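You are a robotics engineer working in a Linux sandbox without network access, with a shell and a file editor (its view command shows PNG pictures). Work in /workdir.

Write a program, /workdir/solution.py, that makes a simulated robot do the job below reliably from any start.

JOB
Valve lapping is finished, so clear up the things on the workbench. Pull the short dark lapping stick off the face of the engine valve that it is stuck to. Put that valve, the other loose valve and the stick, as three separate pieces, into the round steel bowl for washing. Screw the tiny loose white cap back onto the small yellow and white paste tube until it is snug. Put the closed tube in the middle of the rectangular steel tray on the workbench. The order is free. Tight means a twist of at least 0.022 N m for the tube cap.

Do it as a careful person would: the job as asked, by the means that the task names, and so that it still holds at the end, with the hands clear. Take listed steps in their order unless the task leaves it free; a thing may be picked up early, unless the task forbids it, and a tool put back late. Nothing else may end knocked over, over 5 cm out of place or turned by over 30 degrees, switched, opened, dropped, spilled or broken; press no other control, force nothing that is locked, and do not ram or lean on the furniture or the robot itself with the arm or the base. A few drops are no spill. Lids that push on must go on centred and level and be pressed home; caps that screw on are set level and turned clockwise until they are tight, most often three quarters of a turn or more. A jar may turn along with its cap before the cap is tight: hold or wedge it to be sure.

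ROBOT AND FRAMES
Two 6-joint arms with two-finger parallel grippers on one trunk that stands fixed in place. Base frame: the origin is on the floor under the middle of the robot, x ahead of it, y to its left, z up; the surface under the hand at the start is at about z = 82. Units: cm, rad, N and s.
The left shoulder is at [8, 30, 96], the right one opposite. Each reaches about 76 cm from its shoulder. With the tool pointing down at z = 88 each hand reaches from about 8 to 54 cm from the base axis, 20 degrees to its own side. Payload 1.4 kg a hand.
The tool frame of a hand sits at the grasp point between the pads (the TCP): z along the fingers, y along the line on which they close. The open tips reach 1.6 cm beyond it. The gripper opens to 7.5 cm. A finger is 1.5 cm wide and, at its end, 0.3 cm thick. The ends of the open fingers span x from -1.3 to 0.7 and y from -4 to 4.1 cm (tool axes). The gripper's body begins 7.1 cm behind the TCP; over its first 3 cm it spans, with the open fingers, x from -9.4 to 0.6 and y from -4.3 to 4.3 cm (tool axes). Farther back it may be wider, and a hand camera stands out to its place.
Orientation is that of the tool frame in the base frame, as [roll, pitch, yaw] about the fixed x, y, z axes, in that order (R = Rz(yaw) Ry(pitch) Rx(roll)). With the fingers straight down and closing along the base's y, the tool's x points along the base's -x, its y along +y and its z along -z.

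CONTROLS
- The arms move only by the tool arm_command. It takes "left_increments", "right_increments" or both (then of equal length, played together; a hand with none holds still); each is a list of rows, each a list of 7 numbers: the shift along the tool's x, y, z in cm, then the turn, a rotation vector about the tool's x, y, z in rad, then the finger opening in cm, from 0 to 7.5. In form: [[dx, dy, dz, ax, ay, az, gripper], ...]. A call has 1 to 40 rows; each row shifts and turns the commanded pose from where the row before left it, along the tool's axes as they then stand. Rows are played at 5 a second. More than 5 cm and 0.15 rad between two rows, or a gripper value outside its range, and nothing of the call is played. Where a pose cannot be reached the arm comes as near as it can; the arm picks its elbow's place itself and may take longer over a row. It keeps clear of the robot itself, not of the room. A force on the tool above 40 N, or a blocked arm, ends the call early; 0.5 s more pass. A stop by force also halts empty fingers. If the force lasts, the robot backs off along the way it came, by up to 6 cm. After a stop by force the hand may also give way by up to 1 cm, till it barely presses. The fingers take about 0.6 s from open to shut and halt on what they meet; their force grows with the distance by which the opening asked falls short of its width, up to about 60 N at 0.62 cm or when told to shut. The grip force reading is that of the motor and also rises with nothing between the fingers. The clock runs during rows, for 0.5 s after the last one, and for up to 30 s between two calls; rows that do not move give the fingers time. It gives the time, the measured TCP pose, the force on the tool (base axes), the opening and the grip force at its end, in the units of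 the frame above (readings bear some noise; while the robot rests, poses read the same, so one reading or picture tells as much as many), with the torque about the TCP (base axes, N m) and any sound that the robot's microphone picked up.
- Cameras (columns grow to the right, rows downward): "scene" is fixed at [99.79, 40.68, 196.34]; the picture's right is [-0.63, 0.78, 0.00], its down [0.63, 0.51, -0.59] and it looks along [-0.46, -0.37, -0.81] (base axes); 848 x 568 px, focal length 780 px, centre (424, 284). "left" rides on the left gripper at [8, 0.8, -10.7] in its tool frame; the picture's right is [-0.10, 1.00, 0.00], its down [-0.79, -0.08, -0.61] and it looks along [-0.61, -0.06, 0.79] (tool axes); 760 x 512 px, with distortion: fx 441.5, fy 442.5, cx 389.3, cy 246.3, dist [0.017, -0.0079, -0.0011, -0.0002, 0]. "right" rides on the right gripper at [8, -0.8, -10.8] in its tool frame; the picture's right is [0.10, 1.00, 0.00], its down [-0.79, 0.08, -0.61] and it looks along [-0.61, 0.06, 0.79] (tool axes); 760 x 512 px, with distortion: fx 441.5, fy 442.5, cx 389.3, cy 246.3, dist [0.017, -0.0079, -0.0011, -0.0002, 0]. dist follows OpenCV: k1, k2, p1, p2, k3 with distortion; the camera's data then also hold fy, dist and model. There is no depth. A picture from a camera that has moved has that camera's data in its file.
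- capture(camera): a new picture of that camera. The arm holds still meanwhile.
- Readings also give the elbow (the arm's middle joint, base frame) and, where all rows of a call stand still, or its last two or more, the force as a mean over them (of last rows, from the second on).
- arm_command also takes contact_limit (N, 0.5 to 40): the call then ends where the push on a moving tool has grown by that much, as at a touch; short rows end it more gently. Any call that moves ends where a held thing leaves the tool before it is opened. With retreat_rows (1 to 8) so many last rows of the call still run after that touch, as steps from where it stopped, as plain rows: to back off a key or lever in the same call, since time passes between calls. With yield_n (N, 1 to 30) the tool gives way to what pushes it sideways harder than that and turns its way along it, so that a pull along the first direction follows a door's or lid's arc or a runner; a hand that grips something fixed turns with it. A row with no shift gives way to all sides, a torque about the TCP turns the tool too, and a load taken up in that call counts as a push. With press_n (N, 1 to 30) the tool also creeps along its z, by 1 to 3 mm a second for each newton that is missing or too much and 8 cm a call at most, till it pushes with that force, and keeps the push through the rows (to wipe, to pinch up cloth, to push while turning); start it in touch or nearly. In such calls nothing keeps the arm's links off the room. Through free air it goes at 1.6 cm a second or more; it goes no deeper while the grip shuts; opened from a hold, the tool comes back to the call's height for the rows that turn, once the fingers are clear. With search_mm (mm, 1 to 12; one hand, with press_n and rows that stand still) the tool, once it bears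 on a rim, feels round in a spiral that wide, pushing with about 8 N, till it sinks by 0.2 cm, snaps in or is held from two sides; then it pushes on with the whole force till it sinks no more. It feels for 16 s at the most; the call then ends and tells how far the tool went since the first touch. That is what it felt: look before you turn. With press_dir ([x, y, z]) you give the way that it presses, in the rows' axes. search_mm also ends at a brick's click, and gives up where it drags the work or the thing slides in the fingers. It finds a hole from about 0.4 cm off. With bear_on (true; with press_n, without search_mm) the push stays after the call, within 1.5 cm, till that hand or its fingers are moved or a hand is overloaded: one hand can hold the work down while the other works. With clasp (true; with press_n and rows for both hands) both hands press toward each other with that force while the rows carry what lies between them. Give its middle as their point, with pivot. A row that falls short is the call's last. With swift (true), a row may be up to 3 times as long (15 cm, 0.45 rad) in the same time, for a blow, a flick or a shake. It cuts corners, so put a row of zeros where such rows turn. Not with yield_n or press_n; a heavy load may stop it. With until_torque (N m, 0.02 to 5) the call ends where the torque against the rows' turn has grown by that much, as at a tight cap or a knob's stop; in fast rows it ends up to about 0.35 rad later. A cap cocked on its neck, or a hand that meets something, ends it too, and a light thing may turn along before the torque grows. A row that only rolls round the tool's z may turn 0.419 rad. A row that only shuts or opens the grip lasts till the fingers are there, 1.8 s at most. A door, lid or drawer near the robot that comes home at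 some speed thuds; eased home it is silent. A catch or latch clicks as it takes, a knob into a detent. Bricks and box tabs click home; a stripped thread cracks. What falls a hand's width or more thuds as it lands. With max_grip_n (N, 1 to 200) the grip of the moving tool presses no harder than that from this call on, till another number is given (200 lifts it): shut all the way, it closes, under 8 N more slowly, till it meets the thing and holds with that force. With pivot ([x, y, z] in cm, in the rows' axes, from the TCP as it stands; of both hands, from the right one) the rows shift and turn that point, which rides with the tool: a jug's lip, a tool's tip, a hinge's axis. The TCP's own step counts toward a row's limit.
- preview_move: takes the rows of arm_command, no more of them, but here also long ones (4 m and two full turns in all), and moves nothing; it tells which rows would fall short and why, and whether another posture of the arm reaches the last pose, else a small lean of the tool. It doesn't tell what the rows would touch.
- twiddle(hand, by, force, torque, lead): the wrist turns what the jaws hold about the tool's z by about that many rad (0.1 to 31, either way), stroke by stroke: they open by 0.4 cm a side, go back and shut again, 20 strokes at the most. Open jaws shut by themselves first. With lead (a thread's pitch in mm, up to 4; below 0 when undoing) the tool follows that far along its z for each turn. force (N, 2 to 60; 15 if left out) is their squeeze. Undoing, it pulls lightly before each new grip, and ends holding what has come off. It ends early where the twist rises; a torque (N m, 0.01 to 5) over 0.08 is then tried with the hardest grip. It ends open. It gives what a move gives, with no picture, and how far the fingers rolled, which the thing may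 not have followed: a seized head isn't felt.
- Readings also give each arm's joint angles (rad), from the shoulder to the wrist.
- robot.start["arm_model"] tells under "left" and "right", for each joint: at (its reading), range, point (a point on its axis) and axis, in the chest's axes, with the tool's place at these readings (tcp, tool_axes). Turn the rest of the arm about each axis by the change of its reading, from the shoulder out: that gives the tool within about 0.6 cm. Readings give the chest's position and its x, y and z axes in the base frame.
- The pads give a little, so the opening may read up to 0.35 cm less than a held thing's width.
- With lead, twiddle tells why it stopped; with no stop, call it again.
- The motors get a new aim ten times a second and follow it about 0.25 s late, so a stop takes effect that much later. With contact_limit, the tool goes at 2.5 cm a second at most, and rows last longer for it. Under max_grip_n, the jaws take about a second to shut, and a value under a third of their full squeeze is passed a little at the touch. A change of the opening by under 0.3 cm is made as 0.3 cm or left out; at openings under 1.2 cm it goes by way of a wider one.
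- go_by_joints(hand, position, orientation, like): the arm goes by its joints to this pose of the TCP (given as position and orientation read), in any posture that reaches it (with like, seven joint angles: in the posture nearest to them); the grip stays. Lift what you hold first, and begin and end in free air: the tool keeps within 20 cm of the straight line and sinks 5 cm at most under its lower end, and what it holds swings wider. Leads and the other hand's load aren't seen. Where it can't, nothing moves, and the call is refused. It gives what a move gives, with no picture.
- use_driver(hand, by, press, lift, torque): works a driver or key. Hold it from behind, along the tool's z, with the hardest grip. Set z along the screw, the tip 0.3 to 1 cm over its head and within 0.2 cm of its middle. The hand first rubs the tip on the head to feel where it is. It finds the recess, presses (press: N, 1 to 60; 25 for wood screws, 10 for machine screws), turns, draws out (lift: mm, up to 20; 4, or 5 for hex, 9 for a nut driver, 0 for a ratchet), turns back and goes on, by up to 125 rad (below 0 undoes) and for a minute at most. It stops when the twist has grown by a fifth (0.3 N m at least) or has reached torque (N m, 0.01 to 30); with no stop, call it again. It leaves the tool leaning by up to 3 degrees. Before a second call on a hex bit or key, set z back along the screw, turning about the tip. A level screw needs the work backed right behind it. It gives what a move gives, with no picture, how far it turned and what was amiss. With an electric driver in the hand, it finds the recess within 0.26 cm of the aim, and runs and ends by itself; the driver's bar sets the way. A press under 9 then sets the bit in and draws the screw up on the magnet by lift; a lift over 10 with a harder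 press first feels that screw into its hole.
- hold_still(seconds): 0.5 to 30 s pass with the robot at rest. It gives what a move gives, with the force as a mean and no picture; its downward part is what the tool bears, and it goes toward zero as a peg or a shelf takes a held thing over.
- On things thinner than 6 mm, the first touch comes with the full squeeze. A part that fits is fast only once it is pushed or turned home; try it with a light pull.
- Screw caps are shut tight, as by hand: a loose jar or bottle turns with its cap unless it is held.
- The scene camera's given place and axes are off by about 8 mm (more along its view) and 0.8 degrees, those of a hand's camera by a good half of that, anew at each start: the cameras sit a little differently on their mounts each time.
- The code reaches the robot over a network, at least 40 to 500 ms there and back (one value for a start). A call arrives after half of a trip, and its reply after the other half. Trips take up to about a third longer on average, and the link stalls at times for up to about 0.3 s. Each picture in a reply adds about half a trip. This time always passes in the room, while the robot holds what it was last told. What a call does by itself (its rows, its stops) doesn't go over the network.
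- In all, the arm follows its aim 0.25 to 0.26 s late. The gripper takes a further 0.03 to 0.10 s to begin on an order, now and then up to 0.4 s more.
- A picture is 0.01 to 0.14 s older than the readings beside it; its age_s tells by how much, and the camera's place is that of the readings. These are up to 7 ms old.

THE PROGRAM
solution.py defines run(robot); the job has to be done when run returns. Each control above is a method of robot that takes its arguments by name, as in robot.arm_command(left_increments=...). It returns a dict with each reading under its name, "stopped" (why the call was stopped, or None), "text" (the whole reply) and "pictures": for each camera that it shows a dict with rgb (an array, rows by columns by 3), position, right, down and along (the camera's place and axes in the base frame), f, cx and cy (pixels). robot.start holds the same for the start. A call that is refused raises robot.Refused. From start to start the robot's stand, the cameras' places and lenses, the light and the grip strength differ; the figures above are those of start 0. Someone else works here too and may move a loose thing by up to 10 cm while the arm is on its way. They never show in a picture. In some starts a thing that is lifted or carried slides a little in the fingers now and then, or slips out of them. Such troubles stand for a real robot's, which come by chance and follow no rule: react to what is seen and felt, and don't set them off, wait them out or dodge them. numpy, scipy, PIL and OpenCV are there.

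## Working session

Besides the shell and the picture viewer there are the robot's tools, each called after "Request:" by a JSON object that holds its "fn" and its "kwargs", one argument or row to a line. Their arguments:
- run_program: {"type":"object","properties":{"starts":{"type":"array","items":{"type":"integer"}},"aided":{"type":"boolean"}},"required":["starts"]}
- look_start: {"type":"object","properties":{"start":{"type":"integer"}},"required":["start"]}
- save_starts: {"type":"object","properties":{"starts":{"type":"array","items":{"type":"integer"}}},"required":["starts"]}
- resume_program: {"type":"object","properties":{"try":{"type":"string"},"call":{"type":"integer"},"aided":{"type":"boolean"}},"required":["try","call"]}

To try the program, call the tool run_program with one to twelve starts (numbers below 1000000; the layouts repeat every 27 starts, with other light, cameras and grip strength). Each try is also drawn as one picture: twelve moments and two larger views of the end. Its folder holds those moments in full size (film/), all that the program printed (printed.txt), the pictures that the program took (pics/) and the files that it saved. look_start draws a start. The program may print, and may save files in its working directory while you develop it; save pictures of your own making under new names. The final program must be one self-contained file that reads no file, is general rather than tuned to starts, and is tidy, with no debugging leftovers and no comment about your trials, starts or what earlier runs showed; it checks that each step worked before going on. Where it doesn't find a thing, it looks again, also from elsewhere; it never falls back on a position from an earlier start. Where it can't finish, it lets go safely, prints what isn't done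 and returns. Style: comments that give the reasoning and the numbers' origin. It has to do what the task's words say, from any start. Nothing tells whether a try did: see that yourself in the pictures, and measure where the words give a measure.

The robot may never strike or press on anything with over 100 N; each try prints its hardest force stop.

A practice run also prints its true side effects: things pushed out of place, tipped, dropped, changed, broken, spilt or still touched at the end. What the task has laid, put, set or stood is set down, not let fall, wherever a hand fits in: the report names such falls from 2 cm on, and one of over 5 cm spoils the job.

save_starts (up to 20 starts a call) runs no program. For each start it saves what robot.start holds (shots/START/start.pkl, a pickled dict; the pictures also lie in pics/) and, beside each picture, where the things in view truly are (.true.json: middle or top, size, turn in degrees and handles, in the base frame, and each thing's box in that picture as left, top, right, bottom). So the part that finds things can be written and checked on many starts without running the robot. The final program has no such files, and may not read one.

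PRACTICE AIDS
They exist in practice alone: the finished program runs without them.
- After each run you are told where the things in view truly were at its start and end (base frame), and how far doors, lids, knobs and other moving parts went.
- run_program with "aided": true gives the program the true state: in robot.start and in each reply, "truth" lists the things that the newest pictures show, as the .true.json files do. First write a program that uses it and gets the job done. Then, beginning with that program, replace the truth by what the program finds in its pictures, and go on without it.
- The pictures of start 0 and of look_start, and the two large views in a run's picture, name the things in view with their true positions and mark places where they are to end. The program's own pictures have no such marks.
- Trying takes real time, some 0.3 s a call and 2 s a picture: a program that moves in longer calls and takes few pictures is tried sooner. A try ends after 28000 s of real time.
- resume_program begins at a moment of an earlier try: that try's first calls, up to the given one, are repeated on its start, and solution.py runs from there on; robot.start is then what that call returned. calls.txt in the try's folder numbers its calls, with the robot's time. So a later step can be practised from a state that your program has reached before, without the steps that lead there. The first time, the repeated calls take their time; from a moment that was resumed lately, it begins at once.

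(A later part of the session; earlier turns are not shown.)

```bash
cd /workdir; ls; ls runs | tail -3; wc -l src/*
```

```text
dev
pics
runs
shots
solution.py
src
start0
019_start6
020_start3
020_start6
  376 src/a_core.py
  371 src/b_things.py
  205 src/c_motion.py
  594 src/d_job.py
 1546 total
```

```bash
cd /workdir; cat src/d_job.py
```

```text
from c_motion import *  # BUILD: drop


# ---------------------------------------------------------------- the job

# How each thing is taken: where along its axis, the opening to come down with, the squeeze
# in N and the width that the shut fingers then read.
GRIPS = {LOOSE_VALVE: (2.4, 2.4, 40, 0.4), FREED_VALVE: (2.4, 2.4, 40, 0.4), STICK: (-3.1, 2.6, 40, 0.7),
         PAIR: (-3.1, 2.6, 40, 0.7), TUBE: (-1.8, 4.6, 20, 2.7), CAP: (0.42, 3.2, 10, 1.41)}
FOR_BOWL = (LOOSE_VALVE, FREED_VALVE, STICK, PAIR)
SEEN = 0.55  # a thing that is there fits by 0.6 to 0.95, other things by less

# Joint readings that turn each joint both ways and show both cameras the middle of the bench.
SURVEY = np.array([[0.3, 0.0, 1.8, 1.25, 1.6, 0.3], [0.35, 0.75, 0.9, 1.2, 1.7, -1.2],
                   [0.75, 0.3, 1.5, 1.05, 1.55, -1.1], [0.8, 0.4, 1.3, 1.35, 1.6, 0.65],
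                   [0.75, 0.5, 1.3, 1.2, 1.55, 1.7], [0.45, 0.25, 1.95, 0.4, 0.9, 0.5]])
SWEEP = [(x, y) for x in (34, 46, 58) for y in (-26, -9, 9, 26)]


class Missing(Setback):
    """A thing has been looked for all over the bench in vain."""


def middle_of(shape, T):
    return apply(T, shape.middle)


def rolled(T, up):
    """The pose of a round thing, turned about its axis so that its z is nearest to `up`."""
    y = unit(np.cross(up, T[:3, 0]))
    return pose(T[:3, 3], np.c_[T[:3, 0], y, np.cross(T[:3, 0], y)])


def about_x(angle, shift=0.0):
    return step([shift, 0, 0, angle, 0, 0])


def at_rest(shape, T):
    """The pose that a thing comes to on the bench when it is let go at T."""
    return lying(shape, *place_of(shape, T))


def in_hand(tool):
    """The freedom of a held thing: it can slide and swivel between the pads, and little else."""
    return tool, np.array([0.3, 0.1, 0.3, 0.04, 0.1, 0.03])


class Job:
    def __init__(self, robot):
        self.link = Link(robot)
        self.left, self.right = self.arms = [Arm(self.link, side) for side in ("left", "right")]
        self.known = {}  # where each thing on the bench was last seen
        self.stowed = {BOWL: [], TRAY: []}  # what has been seen to lie in each vessel
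        self.unchecked = set()  # what has left the fingers over its vessel and not been seen since
        self.capped = False  # whether the cap sits on the tube, tight or not

    def other(self, arm):
        return self.right if arm is self.left else self.left

    def besides(self, *shapes):
        return {shape: T for shape, T in self.known.items() if shape not in shapes}

    # ------------------------------------------------------------ looking

    def survey(self):
        """Calibrate both arms on the wood's grain, and get a first idea of where things are."""
        views = []
        for arm in self.arms[::-1]:
            for q in SURVEY:
                arm.swing(q, {})
                views.append(arm.view())
            arm.swing(arm.PARKED, {})
            if calibrate_mount(arm, [view for view in views if view.arm is arm]) < 0.7:
                raise Setback(f"the {arm.side} camera does not show its fingers clearly")
        for view in views:
            view.locate()
        if calibrate_arms(self.arms, views) < 200:
            raise Setback("too few marks on the bench top agree")
        for shape in (BOWL, TRAY, TUBE, PAIR, LOOSE_VALVE, CAP):
            self.notice(shape, views, 0.45)

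    def notice(self, shape, views, needed=SEEN):
        """Search the views for a thing, and remember where it is."""
        T, fit = search(shape, views, self.besides(shape), self.known.get(shape))
        if fit > needed:
            self.known[shape] = T
        return fit > needed

    def look_at(self, point, far, side=0.0):
        """A view from about `far` with the point in its upper half, which the fingers leave free.
        `side` is the turn of the hand that is preferred."""
        aim = np.array([8, 0, -10.7]) + far * np.array([-0.39, 0, 0.92])
        for arm in sorted(self.arms, key=lambda arm: 25 * (arm.load is not None) - arm.mirror * point[1]):
            ahead = np.arctan2(*(point - arm.points[0])[1::-1])
            options = []
            for yaw, tilt, lean in itertools.product((0, -0.8, 0.8, -1.5, 1.5), (-0.2, 0, 0.2, 0.4), (0, -0.3, 0.3)):
                R = downward(ahead + yaw, tilt, lean)
                options.append((0.2 * abs(yaw - side) + abs(tilt + 0.2) + abs(lean), pose(point - R @ aim, R)))
            tool = self.choose(arm, options, arm.hull(), self.known, 2.5, 1.5)
            if tool is not None:
                self.go(arm, tool)
                return [arm.view()]
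        return []

    def find(self, shape):
        """Look where a thing was last seen, then all over the bench, nearest places first."""
        near = 30 if isinstance(shape, Vessel) else 23

        def look_closely():
            return self.notice(shape, self.look_at(middle_of(shape, self.known[shape]), near))

        if shape in self.known and look_closely():
            return
        last = middle_of(shape, self.known.pop(shape))[:2] if shape in self.known else np.array([40, 0])
        for spot in [last] + sorted(SWEEP, key=lambda spot: np.linalg.norm(spot - last)):
            if self.notice(shape, self.look_at(np.r_[spot, BENCH], 32), 0.45) and look_closely():
                return
            self.known.pop(shape, None)
        raise Missing(f"the {shape.name} is nowhere to be seen")

    def seen_in(self, vessel, shape):
        """The pose of a thing in a vessel, if it is seen there beside those put in before."""
        for side in (0, 1.5, -1.5):
            views = self.look_at(self.known[vessel][:3, 3], 28, side)
            if not self.notice(vessel, views):
                self.find(vessel)
                continue
            # The two valves pass for each other; the stick goes first since it is the plainest.
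            pieces = sorted(self.stowed[vessel] + [shape], key=lambda piece: piece is not STICK)
            found = {piece: on_floor(piece, vessel, self.known[vessel], views[0]) for piece in pieces}
            if all(fit > 0.0 for _, fit in found.values()):
                return found[shape][0]
        return None

    def measure(self, things):
        """Fit things (shape, pose, freedom, holder) to both hand cameras' views, and bring the right
        arm's calibration into line with the left one's. Returns the poses and how well they fit."""
        views = [arm.view() for arm in self.arms]
        poses, fits, shift = fit_outlines([thing[:2] for thing in things], [thing[2] for thing in things], views,
                                          [self.arms.index(thing[3]) for thing in things])
        if min(fits) > 0.45:
            self.right.shift_calibration(shift)
        return poses, fits

    def measure_loads(self):
        """See how the things sit in the fingers now; they may have slid."""
        arms = [arm for arm in self.arms if arm.load is not None]
        for arm in arms:
            arm.check_hold()
        poses, fits = self.measure([(arm.load, arm.tool @ arm.grip, in_hand(arm.tool), arm) for arm in arms])
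        for arm, fit in zip(arms, fits):
            if fit <= 0.45:
                raise Setback(f"the {arm.load.name} is not seen clearly in the {arm.side} hand")
        for arm, T in zip(arms, poses):
            arm.grip = inv(arm.tool) @ T

    # ------------------------------------------------------------ planning

    def choose(self, arm, options, hull, things, wanted=0.8, least=0.15, also=lambda tool: True):
        """The cheapest of (cost, tool pose) that is in reach and clear; a narrow gap costs extra."""
        if not options:
            return None
        costs, tools = zip(*options)
        free = room(np.array([apply(tool, hull) for tool in tools]), things)
        for k in np.argsort(costs + np.maximum(wanted - free, 0)):
            if free[k] > least and arm.reach(tools[k]) is not None and also(tools[k]):
                return tools[k]
        return None

    def grasp_for(self, arm, shape, T, any_way=False):
        """The tool pose for taking a lying thing as the next step needs it, or just anyhow."""
        spot, opening = apply(T, [GRIPS[shape][0], 0, 0]), GRIPS[shape][1]
        hull = hand_hull(opening)
        if shape is CAP:
            ahead = np.arctan2(*(spot - arm.points[0])[1::-1])
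            yaws = [(0.1 * abs(yaw), ahead + yaw) for yaw in np.arange(-1.8, 1.81, 0.3)]
        else:  # the tube's nozzle has to stand out on the fingers' straight side
            yaws = [(0, heading_of(T) + np.pi)] + [(0, heading_of(T))] * (any_way or shape is not TUBE)
        # The bowl is so far out that the hand gets there tilted: take its pieces tilted, too.
        best = 0.35 if shape in FOR_BOWL and not any_way else 0
        slants = [(0, 0)] if shape in (CAP, TUBE) and not any_way else list(
            itertools.product((-0.2, 0, 0.18, 0.35, 0.5), (0, -0.15, 0.15)))
        options = []
        for (cost, yaw), (tilt, lean) in itertools.product(yaws, slants):
            R = downward(yaw, tilt, lean)
            lowest = (hand_hull(GRIPS[shape][3] if lean == 0 else opening) @ R[2]).min()
            depth = (BENCH + 0.18 - lowest - spot[2]) / -R[2, 2]  # the fingertips just clear the top
            if depth < 1.42:
                options.append((cost + abs(tilt - best) + 3 * abs(lean), pose(spot - depth * R[:, 2], R)))
        return self.choose(arm, options, hull, self.besides(shape), also=lambda tool: arm.above(tool, 4.5) is not None)

    def put_for(self, arm, spots, floor, yaws, height, also=lambda T: True):
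        """The tool pose for setting the load down with its middle over one of (cost, x, y)."""
        shape, hull = arm.load, arm.hull(arm.width + 1.2)
        resting = middle_of(shape, shape.rest)[2]
        options = []
        for (turn_cost, yaw), tilt, lean in itertools.product(yaws, np.arange(-0.2, 0.7, 0.1), np.arange(-0.45, 0.5, 0.15)):
            R = downward(yaw, tilt, lean)
            middle, z = R @ middle_of(shape, arm.grip), floor + 0.15 - (hull @ R[2]).min()
            fall = z + middle[2] - floor - resting
            if fall < (0.3 if shape is CAP else 1.5):
                options += [(cost + turn_cost + fall + 0.5 * abs(lean), pose([x - middle[0], y - middle[1], z], R))
                            for cost, x, y in spots]
        options = sorted(options, key=lambda option: option[0])[:3000]
        return self.choose(arm, options, hull, self.known,
                           also=lambda tool: arm.above(tool, height) is not None and also(tool @ arm.grip))

    def free_spots(self, x, y, radius):
        """Places on the bench round (x, y), by their distance, with nothing within a radius."""
        grid = bench_grid((35, 47), (y - 12, y + 13), 3, BENCH + 0.5).reshape(-1, 3)
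        free = np.min([other.beyond_rim(apply(inv(T), grid)) for other, T in self.known.items()] + [99 + 0 * grid[:, 0]], axis=0)
        cost = 0.04 * np.hypot(grid[:, 0] - x, grid[:, 1] - y) + 0.5 * np.maximum(radius - free, 0)
        return [(cost[k], *grid[k, :2]) for k in np.argsort(cost)[:6]]

    def vessel_pose(self, arm, vessel, aside, height):
        """The tool pose for setting the load down in a vessel, `aside` from its middle."""
        centre = self.known[vessel][:3, 3]
        out = unit((centre - arm.points[0]) * [1, 1, 0])
        ahead = np.arctan2(out[1], out[0])
        # Pieces in the bowl lie side by side, so they keep to one direction.
        yaws = np.arange(-0.2, 0.21, 0.1) if vessel is BOWL else np.arange(-1.8, 1.81, 0.3)
        spots = [(0.5 * abs(shift) + abs(aside - across), *(centre + shift * out + across * np.cross(UP, out))[:2])
                 for shift in (0, -0.6, 0.6, -1.2) for across in {aside, 0.7 * aside}]
        tool = self.put_for(arm, spots, BENCH + vessel.floor, [(0.05 * abs(yaw), ahead + yaw) for yaw in yaws], height)
        if tool is None:
            raise Setback(f"the {arm.side} hand cannot reach into the {vessel.name}")
        return tool

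    # ------------------------------------------------------------ handling

    def park(self, arm):
        """Out of the other arm's way; a load waits low over the bench, where a slip does no harm."""
        if arm.load is None:
            if np.abs(arm.q - arm.PARKED).max() > 0.15:
                arm.swing(arm.PARKED, self.known)
        elif arm.mirror * arm.tool[1, 3] < 17:
            yaws = [(0.1 * abs(yaw), yaw) for yaw in np.arange(-1.2, 1.3, 0.4)]
            tool = self.put_for(arm, self.free_spots(38, arm.mirror * 30, 6), BENCH, yaws, 2)
            if tool is None:
                raise Setback(f"the {arm.side} hand finds no place to wait")
            arm.travel(arm.above(tool, 2), self.known)

    def go(self, arm, tool):
        self.park(self.other(arm))
        arm.travel(tool, self.known)

    def shut_on(self, arm, shape, T):
        _, opening, force, width = GRIPS[shape]
        arm.fingers(0, max_grip_n=force)
        if not abs(arm.width - width) < 0.2 + 0.15 * width:
            arm.fingers(opening)
            raise Setback(f"the {arm.side} hand missed the {shape.name}")
        grip = inv(arm.tool) @ T
        grip[1, 3] = 0  # the pads draw it to their middle
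        arm.load, arm.load_width = shape, arm.width
        arm.grip = rolled(grip, [1, 0, 0] if shape is CAP else [0, 0, -1])
        self.known.pop(shape, None)

    def take(self, arm, shape, any_way=False):
        """Pick a thing up. It is looked at from just above and again between the fingers,
        since it may have been moved while the hand was on its way."""
        if arm.load is shape:
            return
        if self.other(arm).load is shape:
            self.lay_ready(self.other(arm), arm)
        self.free_hand(arm)
        sure = shape in self.known
        for _ in range(6):
            if not sure:
                self.find(shape)
            grasp = self.grasp_for(arm, shape, self.known[shape], any_way)
            if grasp is None:
                if any_way:
                    break
                self.bring_within_reach(arm, shape)
                continue
            arm.opening = GRIPS[shape][1]
            self.go(arm, arm.above(grasp, 4.5))
            before = self.known[shape]
            sure = self.notice(shape, [arm.view()])
            grasp = self.grasp_for(arm, shape, self.known[shape], any_way) if sure else None
            if grasp is None or distance(before, self.known[shape]) > 2:
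                continue
            arm.settle(raised(grasp, 1.2), 0.25)
            arm.line(grasp, 0.5)
            T, fit = confirm(shape, self.known[shape], [arm.view()])
            if fit < 0.4:
                arm.line(raised(arm.tool, 4))
                sure = False
                continue
            self.shut_on(arm, shape, T)
            arm.line(raised(arm.tool, 2.5), 0.8)
            arm.check_hold()
            return
        raise Setback(f"the {arm.side} hand gets no hold of the {shape.name}")

    def set_down(self, arm, tool, height):
        """From above, lower the load to a tool pose, let go and come back up."""
        arm.settle(raised(tool, 1.0), 0.3)
        arm.line(tool, 0.4)
        arm.check_hold()
        arm.fingers(arm.width + 1.2)
        self.note_release(arm)
        arm.follow([raised(tool, 0.7), raised(tool, 1.5)])
        arm.line(arm.above(tool, height))

    def note_release(self, arm):
        """Note where the load will have come to lie, now that it has left the fingers."""
        shape, T = arm.load, arm.tool @ arm.grip
        vessel = TRAY if shape is TUBE else BOWL
        if vessel in self.known and vessel.beyond_rim(apply(inv(self.known[vessel]), middle_of(shape, T))) < 1:
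            self.unchecked.add(shape)
        else:
            self.known[shape] = at_rest(shape, T)
        arm.load = None

    def lay_on_bench(self, arm, y, also=lambda T: True):
        shape = arm.load
        yaws = [(0.05 * abs(yaw), yaw) for yaw in np.arange(-3, 3.1, 0.3)]
        tool = self.put_for(arm, self.free_spots(39, y, 6.5), BENCH, yaws, 4.5, lambda T: also(at_rest(shape, T)))
        if tool is None:
            raise Setback(f"there is no place for the {shape.name} on the bench")
        self.go(arm, arm.above(tool, 3))
        self.set_down(arm, tool, 4.5)

    def free_hand(self, arm):
        if arm.load is not None:
            self.lay_on_bench(arm, 10 * arm.mirror)

    def lay_ready(self, carrier, taker):
        """Lay the carrier's load where the taker gets the hold on it that it needs."""
        shape = carrier.load
        self.lay_on_bench(carrier, 3 * taker.mirror, lambda T: self.grasp_for(taker, shape, T) is not None)

    def bring_within_reach(self, taker, shape):
        for carrier in (taker, self.other(taker)):
            if self.grasp_for(carrier, shape, self.known[shape], True) is not None:
                self.take(carrier, shape, True)
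                self.lay_ready(carrier, taker)
                return
        self.find(shape)

    def put_into(self, arm, vessel, aside):
        """Set the load down in a vessel, after a look from above at where that now is."""
        height, sure = vessel.height + 2.5, vessel in self.known
        for _ in range(4):
            if not sure:
                self.find(vessel)
            before = self.known[vessel]
            self.go(arm, arm.above(self.vessel_pose(arm, vessel, aside, height), height))
            arm.check_hold()
            sure = self.notice(vessel, [arm.view()])
            if sure and np.linalg.norm((before - self.known[vessel])[:2, 3]) < 1.5:
                self.set_down(arm, self.vessel_pose(arm, vessel, aside, height), height)
                return
        raise Setback(f"the {vessel.name} is not where it was seen")

    def stow(self, arm, shape, vessel, aside=0.0):
        """Put a thing into a vessel and see that it lies there."""
        if shape not in self.unchecked:
            self.take(arm, shape, any_way=shape is TUBE)
            self.put_into(arm, vessel, aside)
        T = self.seen_in(vessel, shape)
        self.unchecked.discard(shape)
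        if T is None:
            raise Setback(f"the {shape.name} is not seen in the {vessel.name}")
        off = np.linalg.norm((middle_of(shape, T) - self.known[vessel][:3, 3])[:2])
        if vessel is TRAY and off > 1.5:
            self.known[shape] = at_rest(shape, T)
            raise Setback(f"the {shape.name} lies {off:.1f} cm from the middle of the {vessel.name}")
        self.stowed[vessel].append(shape)

    # ------------------------------------------------------------ the stick and its valve

    def separate(self):
        """Pull the stick off its valve, unless a fall has parted them."""
        try:
            self.take(self.left, PAIR)
        except Missing:
            self.find(STICK)
            self.find(FREED_VALVE)
            return
        second_hand = self.present_valve()
        try:
            self.pull_off(second_hand)
        except Setback:
            if self.right.holds() and not self.left.holds():
                self.right.load, self.left.load = PAIR, None
            else:
                self.right.let_go(3.0)
            raise
        finally:
            self.right.back_off(4)

    def present_valve(self):
        """Hold the stick level, low over the bench. Returns the right tool's place in the pair's frame."""
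        left, right = self.left, self.right
        side = np.sign(left.grip[0, 0])  # 1 if the stem points to the camera's side of the hand
        # The hands lean 50 degrees each to its own side, so that their bodies pass each other.
        lean = side * np.radians(50)
        second_hand = about_x(-2 * lean) @ pose([3.2, 0, 0.85], downward(np.pi * (side > 0)))
        options = []
        for x, y, z, yaw in itertools.product((36, 39, 42), (-8, -4, 0, 4, 8), (4.5, 6, 8), (-0.25, 0, 0.25)):
            T = pose([x, y, BENCH + z], rot((yaw + np.pi * (side > 0)) * UP))
            options.append((0.03 * np.hypot(x - 39, y) + 0.15 * z + abs(yaw), T @ about_x(lean) @ inv(left.grip)))

        def right_fits(tool):
            second = tool @ left.grip @ second_hand
            return right.reach(second) is not None and room(apply(second, hand_hull(3.0)), self.known) > 1.2

        tool = self.choose(left, options, left.hull(), self.known, 2, 1.2, right_fits)
        if tool is None:
            raise Setback("there is no room for both hands")
        self.go(left, tool)
        left.settle(tool, 0.3)
        left.check_hold()
        right.opening = 3.0
        right.travel(left.tool @ left.grip @ second_hand @ pose([0, 0, -6]), self.known)
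        return second_hand

    def pull_off(self, second_hand):
        """Take the stem with the right hand and draw it straight away from the stick."""
        left, right = self.left, self.right
        for back in (2.5, 0):
            right.settle(left.tool @ left.grip @ second_hand @ pose([0, 0, -back]), 0.2)
            self.measure_loads()
        right.settle(left.tool @ left.grip @ second_hand, 0.12)
        self.shut_on(right, FREED_VALVE, left.tool @ left.grip)
        along, first = (left.tool @ left.grip)[:3, 0], right.tool
        start = (right.tool - left.tool)[:3, 3] @ along
        for reach in (3.5, 6.5, 9.5):  # the two arms in series pull with about 2.5 N for each cm
            right.follow([pose(way * along) @ first for way in np.arange(reach - 3, reach + 0.1, 0.5)])
            if (right.tool - left.tool)[:3, 3] @ along - start > 2.5:
                break
        else:
            right.line(first)
            raise Setback("the stick does not come off")
        # Had either only slid in the fingers, it would not be seen where it was taken.
        left.load = STICK
        try:
            self.measure_loads()
        except Setback:
            print("unclear")

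    # ------------------------------------------------------------ the tube and its cap

    # The tube is held nozzle up, leaning 20 degrees toward the left arm.
    TUBE_HOLD = pose([34, 3, 95.5], rot([0, 0, np.radians(30)]) @ rot([np.radians(-20), 0, 0])
                     @ np.array([[0, -1, 0], [0, 0, -1], [1, 0, 0.0]]))
    # Turns of the left hand about the nozzle: a stroke's start and end, which keep it clear
    # of the right hand, and where both cameras see cap and nozzle.
    FIRST, LOOK, LAST = np.radians([-125, -175, -260])
    CAP_GRIP = pose([0, 0, 1.78], np.array([[0, 0, 1], [0, 1, 0], [-1, 0, 0.0]]))

    def over_nozzle(self, turn, height):
        """The left tool's pose with the cap's mouth at a height over the nozzle's tip."""
        grip = self.left.grip if self.left.load is CAP else self.CAP_GRIP
        return self.right.tool @ self.right.grip @ about_x(turn, height) @ inv(grip)

    def move_cap(self, start, end):
        """Move the left hand along and about the nozzle, between two (turn, height)."""
        count = int(max(abs(end[0] - start[0]) / 0.12, abs(end[1] - start[1]) / 0.4)) + 2
        self.left.follow([self.over_nozzle(*way) for way in np.linspace(start, end, count)])

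    def close_tube(self):
        left, right = self.left, self.right
        if not self.capped:
            self.take(left, CAP)
        self.take(right, TUBE)
        self.go(right, self.TUBE_HOLD @ inv(right.grip))
        right.settle(self.TUBE_HOLD @ inv(right.grip), 0.4)
        right.check_hold()
        if self.capped:
            left.opening = 2.8
        left.travel(self.over_nozzle(self.LOOK, 4), self.known)
        try:
            if not self.capped:
                self.start_cap()
            self.tighten_cap()
        finally:
            if self.capped:
                left.let_go(2.8)
            left.back_off(4)

    def start_cap(self):
        """Set the cap level on the nozzle and turn it until the thread holds it."""
        left, right = self.left, self.right
        for height in (1.3, 0.6):
            left.settle(self.over_nozzle(self.LOOK, height), 0.2)
            self.measure_loads()
        self.move_cap((self.LOOK, 0.6), (self.FIRST, 0.6))
        left.settle(self.over_nozzle(self.FIRST, 0.3), 0.12)
        # The cap seats 0.2 cm down; a command 0.9 cm past that presses it with about 3 N.
        self.move_cap((self.FIRST, 0.3), (self.FIRST, -1.1))
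        self.move_cap((self.FIRST, -0.9), (self.LAST, -0.9))
        self.move_cap((self.LAST, -0.9), (self.LAST, 0.9))
        left.check_hold()
        if (inv(right.tool @ right.grip) @ left.tool @ left.grip)[0, 3] > 0.3:
            raise Setback("the cap has not caught the thread")
        self.capped = True
        left.line(self.over_nozzle(self.LAST, -0.27))
        left.let_go(2.8)
        self.move_cap((self.LAST, -0.27), (self.LAST, 1.2))
        self.move_cap((self.LAST, 1.2), (self.LOOK, 1.2))

    def cap_depth(self):
        """How far the cap's mouth is below the nozzle's tip."""
        right = self.right
        right.check_hold()
        tube = right.tool @ right.grip
        on_nozzle = tube, np.array([0.2, 0.15, 0.15, 0.001, 0.03, 0.03])
        (tube, cap), fits = self.measure([(TUBE, tube, in_hand(right.tool), right),
                                          (CAP, tube @ about_x(0, -0.38), on_nozzle, right)])
        if min(fits) <= 0.45:
            raise Setback("the cap is not seen clearly on the tube")
        right.grip = inv(right.tool) @ tube
        return -(inv(tube) @ cap)[0, 3]

    def tighten_cap(self):
        """Turn the cap in strokes until it is down and the pads slip on it.

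        Squeezing with 10 N they slip at about 0.1 N m: well over the 0.022 N m asked for,
        and too little to strip the thread."""
        left, right = self.left, self.right
        left.settle(self.over_nozzle(self.LOOK, 1.2), 0.3)
        depth = self.cap_depth()
        for _ in range(8):
            self.move_cap((self.LOOK, 1.2), (self.FIRST, 1.2))
            left.settle(self.over_nozzle(self.FIRST, -depth), 0.14)
            self.shut_on(left, CAP, right.tool @ right.grip @ about_x(self.FIRST, -depth))
            left.grip = self.CAP_GRIP
            self.move_cap((self.FIRST, -depth - 0.1), (self.LAST, -depth - 0.3))
            left.let_go(2.8)
            self.move_cap((self.LAST, -depth), (self.LAST, 1.2))
            self.move_cap((self.LAST, 1.2), (self.LOOK, 1.2))
            before, depth = depth, self.cap_depth()
            if depth > 0.42 and depth - before < 0.03:  # a free stroke takes it 0.075 cm down
                return
        raise Setback("the cap does not get tight")

    # ------------------------------------------------------------ setbacks

    def recover(self, afresh):
        """Note what has left the fingers and lift the hands clear; `afresh` also empties them."""
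        for arm in self.arms:
            if arm.load is not None and not arm.holds():
                self.note_release(arm)
        for arm in self.arms:
            points = apply(arm.tool, arm.hull())
            in_vessel = any(vessel.beyond_rim(apply(inv(T), arm.tool[:3, 3])) < 0
                            for vessel, T in self.known.items() if vessel in self.stowed)
            lift = BENCH + (7.5 if in_vessel else 2.5) - points[:, 2].min()
            if lift > 0.5:
                over = arm.above(arm.tool, lift)
                arm.line(raised(arm.tool, lift) if over is None else over)
        if afresh:
            for arm in self.arms:
                self.free_hand(arm)

    def attempt(self, step, *arguments):
        """Try a step until it works. Every other new try starts from the things on the bench."""
        for count in range(5):
            try:
                if count:
                    self.recover(afresh=count % 2 == 0)
                step(*arguments)
                return True
            except Setback as setback:
                print(f"Setback: {setback}.")
        return False

    def finish(self):
        self.recover(afresh=True)
        for arm in self.arms:
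            self.park(arm)


def run(robot):
    job = Job(robot)
    left, right = job.arms
    if not job.attempt(job.survey):
        print("Not done: anything; the cameras could not be calibrated.")
        return
    done = {"the loose valve into the bowl": job.attempt(job.stow, left, LOOSE_VALVE, BOWL, 2.2)}
    apart = done["the stick off its valve"] = job.attempt(job.separate)
    if right.load is FREED_VALVE:  # only the left hand reaches the bowl
        job.attempt(lambda: right.load and job.lay_ready(right, left))
    done["the stick into the bowl"] = apart and job.attempt(job.stow, left, STICK, BOWL, 0.0)
    done["the freed valve into the bowl"] = apart and job.attempt(job.stow, left, FREED_VALVE, BOWL, -2.2)
    closed = done["the cap tight on the tube"] = job.attempt(job.close_tube)
    done["the closed tube into the tray"] = closed and job.attempt(job.stow, right, TUBE, TRAY)
    done["the hands clear"] = job.attempt(job.finish)
    left_over = [step for step, worked in done.items() if not worked]
    print("Not done: " + "; ".join(left_over) + "." if left_over else "The job is done.")
```

```bash
cd /workdir; cat src/c_motion.py
```

```text
from b_things import *  # BUILD: drop


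# ---------------------------------------------------------------- moving the arms

class Setback(Exception):
    """A step went wrong in a way that another try may mend."""


class Link:
    """The robot and its latest readings."""

    def __init__(self, robot):
        self.robot, self.reply = robot, robot.start

    def command(self, **arguments):
        try:
            self.reply = self.robot.arm_command(**arguments)
        except self.robot.Refused as refusal:
            raise Setback(f"a move was refused ({refusal})") from refusal
        return self.reply


def downward(yaw, tilt=0.0, lean=0.0):
    """The fingers pointing down; at yaw 0 they close along y and a tilt points them ahead."""
    return rot(yaw * UP) @ rot([0, -tilt, 0]) @ rot([lean, 0, 0]) @ np.diag([-1.0, 1.0, -1.0])


def raised(T, height):
    return pose(height * UP) @ T


def between(A, B, share):
    return pose(A[:3, 3] + share * (B - A)[:3, 3], rot(share * turn_of(B @ inv(A))) @ A[:3, :3])


def distance(A, B):
    """How far two tool poses are apart; a turn counts by what it does 8 cm from the pads."""
    return np.hypot(np.linalg.norm((A - B)[:3, 3]), 8 * np.linalg.norm(turn_of(A @ inv(B))))


def hand_hull(opening):
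    """Points on the outside of a hand: fingers as measured, body as given, camera as a ball."""
    z = np.linspace(1.6, -6.2, 9)
    front = np.c_[0.65 + 0 * z, np.interp(z, [-4.5, -1.3, 1.6], [2.2, 0.85, 0.32]), z]
    back = np.c_[-0.7 - 0.83 * (1.6 - z), 0.32 + 0 * z, z]
    finger = np.r_[front, back, (front + back) / 2, front * [1, 0, 1]]
    body = list(itertools.product(np.linspace(-9.4, 0.7, 8), np.linspace(-4.4, 4.4, 7), [-7.0]))
    rail = list(itertools.product(np.linspace(-9.4, 0.7, 8), (-5.5, 5.5), [-10.0]))
    ball = [9, 0, -12] + 3.2 * unit(np.array([p for p in itertools.product((-1, 0, 1), repeat=3) if any(p)]))
    return np.r_[on_finger(finger, opening, 1), on_finger(finger, opening, -1), body, rail, ball]


def room(points, things):
    """The least distance from a cloud of points (last axis but one) to any of the things."""
    gaps = [shape.gap(apply(inv(T), points)).min(axis=-1) for shape, T in things.items()]
    return np.min(gaps + [np.full(points.shape[:-2], 99.0)], axis=0)


class Arm(Kinematics):
    """One arm, moved by where its fingers truly are."""

    PARKED = np.array([0, 0, 1.8, 1.25, 1.57, 0])
    MARGIN = np.array([0.1, 0.1, 0.6, 0.06, 0.25, 0.08])  # from the joints' stops and from a straight arm
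    SLACK = np.array([3.5, 12, 7, 7, 7, 4.5]) * 1e-3  # by how much friction makes each joint trail, measured

    def __init__(self, link, side):
        super().__init__(link.robot.start, side)
        self.link, self.opening = link, 7.5
        self.commanded = read_tool(link.reply, side)  # rows are steps from this pose, so it is kept count of
        self.sag = np.array([0, -4e-3, 0, 0, 0, 0])  # what the joints lack whichever way they move
        self.offset = np.zeros(3)  # what the other hand's camera has shown of this one's place
        # What it holds, that thing's pose in the tool frame, and the width read when it was taken.
        self.load, self.grip, self.load_width = None, None, 0.0

    @property
    def q(self):
        """The joint angles, made finer by the pose reading."""
        q = np.array(self.link.reply[self.side + "_joint angles"])[JOINTS]
        exact = self.inverse(read_tool(self.link.reply, self.side), q, -0.15)
        return q if exact is None else exact

    @property
    def tool(self):
        return self.true_tool(self.q, read_tool(self.link.reply, self.side))

    @property
    def width(self):
        return self.link.reply[self.side + "_width"]

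    def holds(self):
        return self.load is not None and self.width > 0.5 * self.load_width

    def check_hold(self):
        if not self.holds():
            raise Setback(f"the {self.load.name} has slipped out of the {self.side} hand")

    def shift_calibration(self, shift):
        self.offset = self.offset + shift
        self.errors = self.errors + np.r_[np.zeros(6), shift, np.zeros(9)]

    def hull(self, opening=None):
        points = hand_hull(self.width if opening is None else opening)
        return points if self.load is None else np.r_[points, apply(self.grip, self.load.hull)]

    def reach(self, goal):
        """The joint readings for a tool pose, if it is reached with a margin."""
        way = goal[:3, 3] - self.points[0]
        seed = np.array([-self.mirror * np.arctan2(way[1], way[0]), 0.6, 1.5, 1.1, 1.57, 0])
        q = self.true_inverse(goal, seed, -0.15)
        return q if q is not None and (np.minimum(q - self.low, self.high - q) > self.MARGIN).all() else None

    def above(self, goal, height):
        """A reachable pose over a goal, tipped outward if the wrist or the arm's length needs it."""
        across = unit(np.cross(goal[:3, 3] - self.points[0], UP))
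        for tilt in (0, 0.12, 0.25, 0.4):
            over = pose(goal[:3, 3] + height * UP, rot(tilt * across) @ goal[:3, :3])
            if self.reach(over) is not None:
                return over
        return None

    def view(self):
        picture = self.link.robot.capture(camera=self.side)["pictures"][self.side]
        return View(picture, self, self.q, self.width)

    def send(self, aims, **options):
        """Command a list of poses as they would be read."""
        for start in range(0, len(aims), 40):
            part = aims[start:start + 40]
            steps = [inv(A) @ B for A, B in zip([self.commanded] + part, part)]
            rows = [[*map(float, T[:3, 3]), *map(float, turn_of(T)), self.opening] for T in steps]
            reply = self.link.command(**{self.side + "_increments": rows}, **options)
            short = any(key.startswith(self.side + " hand out of reach") for key in reply)
            self.commanded = read_tool(reply, self.side) if reply["stopped"] or short else part[-1]
            if reply["stopped"]:
                raise Setback(f"the {self.side} arm stopped ({reply['stopped']})")

    def play(self, path):
        """Go through a list of joint readings, commanding each joint ahead of its friction."""
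        last, lead, aims = self.q, np.zeros(6), []
        for q in path:
            lead = np.clip(lead + 2 * (q - last), -self.SLACK, self.SLACK)
            aims.append(self.forward(q + lead + self.sag))
            last = q
        self.send(aims)

    def follow(self, poses):
        """Go through a list of true tool poses. Returns the joint readings meant for the last."""
        path = [self.q]
        for goal in poses:
            path.append(self.true_inverse(goal, path[-1], -0.15))
            if path[-1] is None:
                raise Setback(f"the {self.side} arm cannot follow a path")
        self.play(path[1:])
        return path[-1]

    def line(self, goal, pace=1.5):
        now = self.tool
        count = int(max(distance(now, goal) / pace, np.linalg.norm(turn_of(goal @ inv(now))) / 0.09)) + 1
        return self.follow([between(now, goal, share) for share in np.linspace(0, 1, count + 1)[1:]])

    def settle(self, goal, tolerance=0.15, pace=1.5):
        """Go straight to a pose in free air. Each move ends a millimetre or two off by chance,
        so it is repeated, and only a share of each miss is put down to sag."""
        for _ in range(6):
            miss = self.line(goal, pace) - self.q
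            self.sag = np.clip(self.sag + 0.25 * miss, -0.03, 0.03)
            if distance(self.tool, goal) < tolerance:
                break

    def back_off(self, length):
        self.line(self.tool @ pose([0, 0, -length]), 1.0)

    def swing(self, q, things):
        """Go by the joints, with the shoulder raised on the way as far as the things call for."""
        start, hull = self.q, self.hull()
        shares = np.linspace(0, 1, 41)[:, None]
        for hump in np.arange(0, 0.45, 0.05):
            path = start + (q - start) * shares
            path[:, 1] -= hump * np.minimum(1, 5 * np.minimum(shares, 1 - shares))[:, 0]
            points = np.array([apply(self.true_tool(p), hull) for p in path])
            free = np.minimum(room(points, things), points[..., 2].min(axis=1) - BENCH)
            if (free > np.minimum(2.5, np.minimum(free[0] + 8 * shares, free[-1] + 8 * (1 - shares)))[:, 0] - 0.3).all():
                break
        reads = [self.forward(p) for p in path]
        effort = np.cumsum([0] + [max(np.linalg.norm((A - B)[:3, 3]) / 3, np.linalg.norm(turn_of(A @ inv(B))) / 0.1)
                                  for A, B in zip(reads, reads[1:])]) + 1e-9 * np.arange(41)
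        even = np.linspace(0, 1, int(1.3 * effort[-1]) + 3)
        eased = (even - 0.1 * np.sin(2 * np.pi * even) / 1.1) * effort[-1]
        self.play(np.array([np.interp(eased, effort, joint) for joint in path.T]).T[1:])

    def travel(self, goal, things):
        self.shift_calibration(-self.offset)  # that held only near the present posture
        q = self.reach(goal)
        if q is None:
            raise Setback(f"a pose is out of the {self.side} arm's reach")
        self.swing(q, things)

    def fingers(self, opening, **options):
        self.opening = float(opening)
        self.send([self.commanded] * 2, **options)

    def let_go(self, opening):
        self.fingers(opening)
        self.load = None
```

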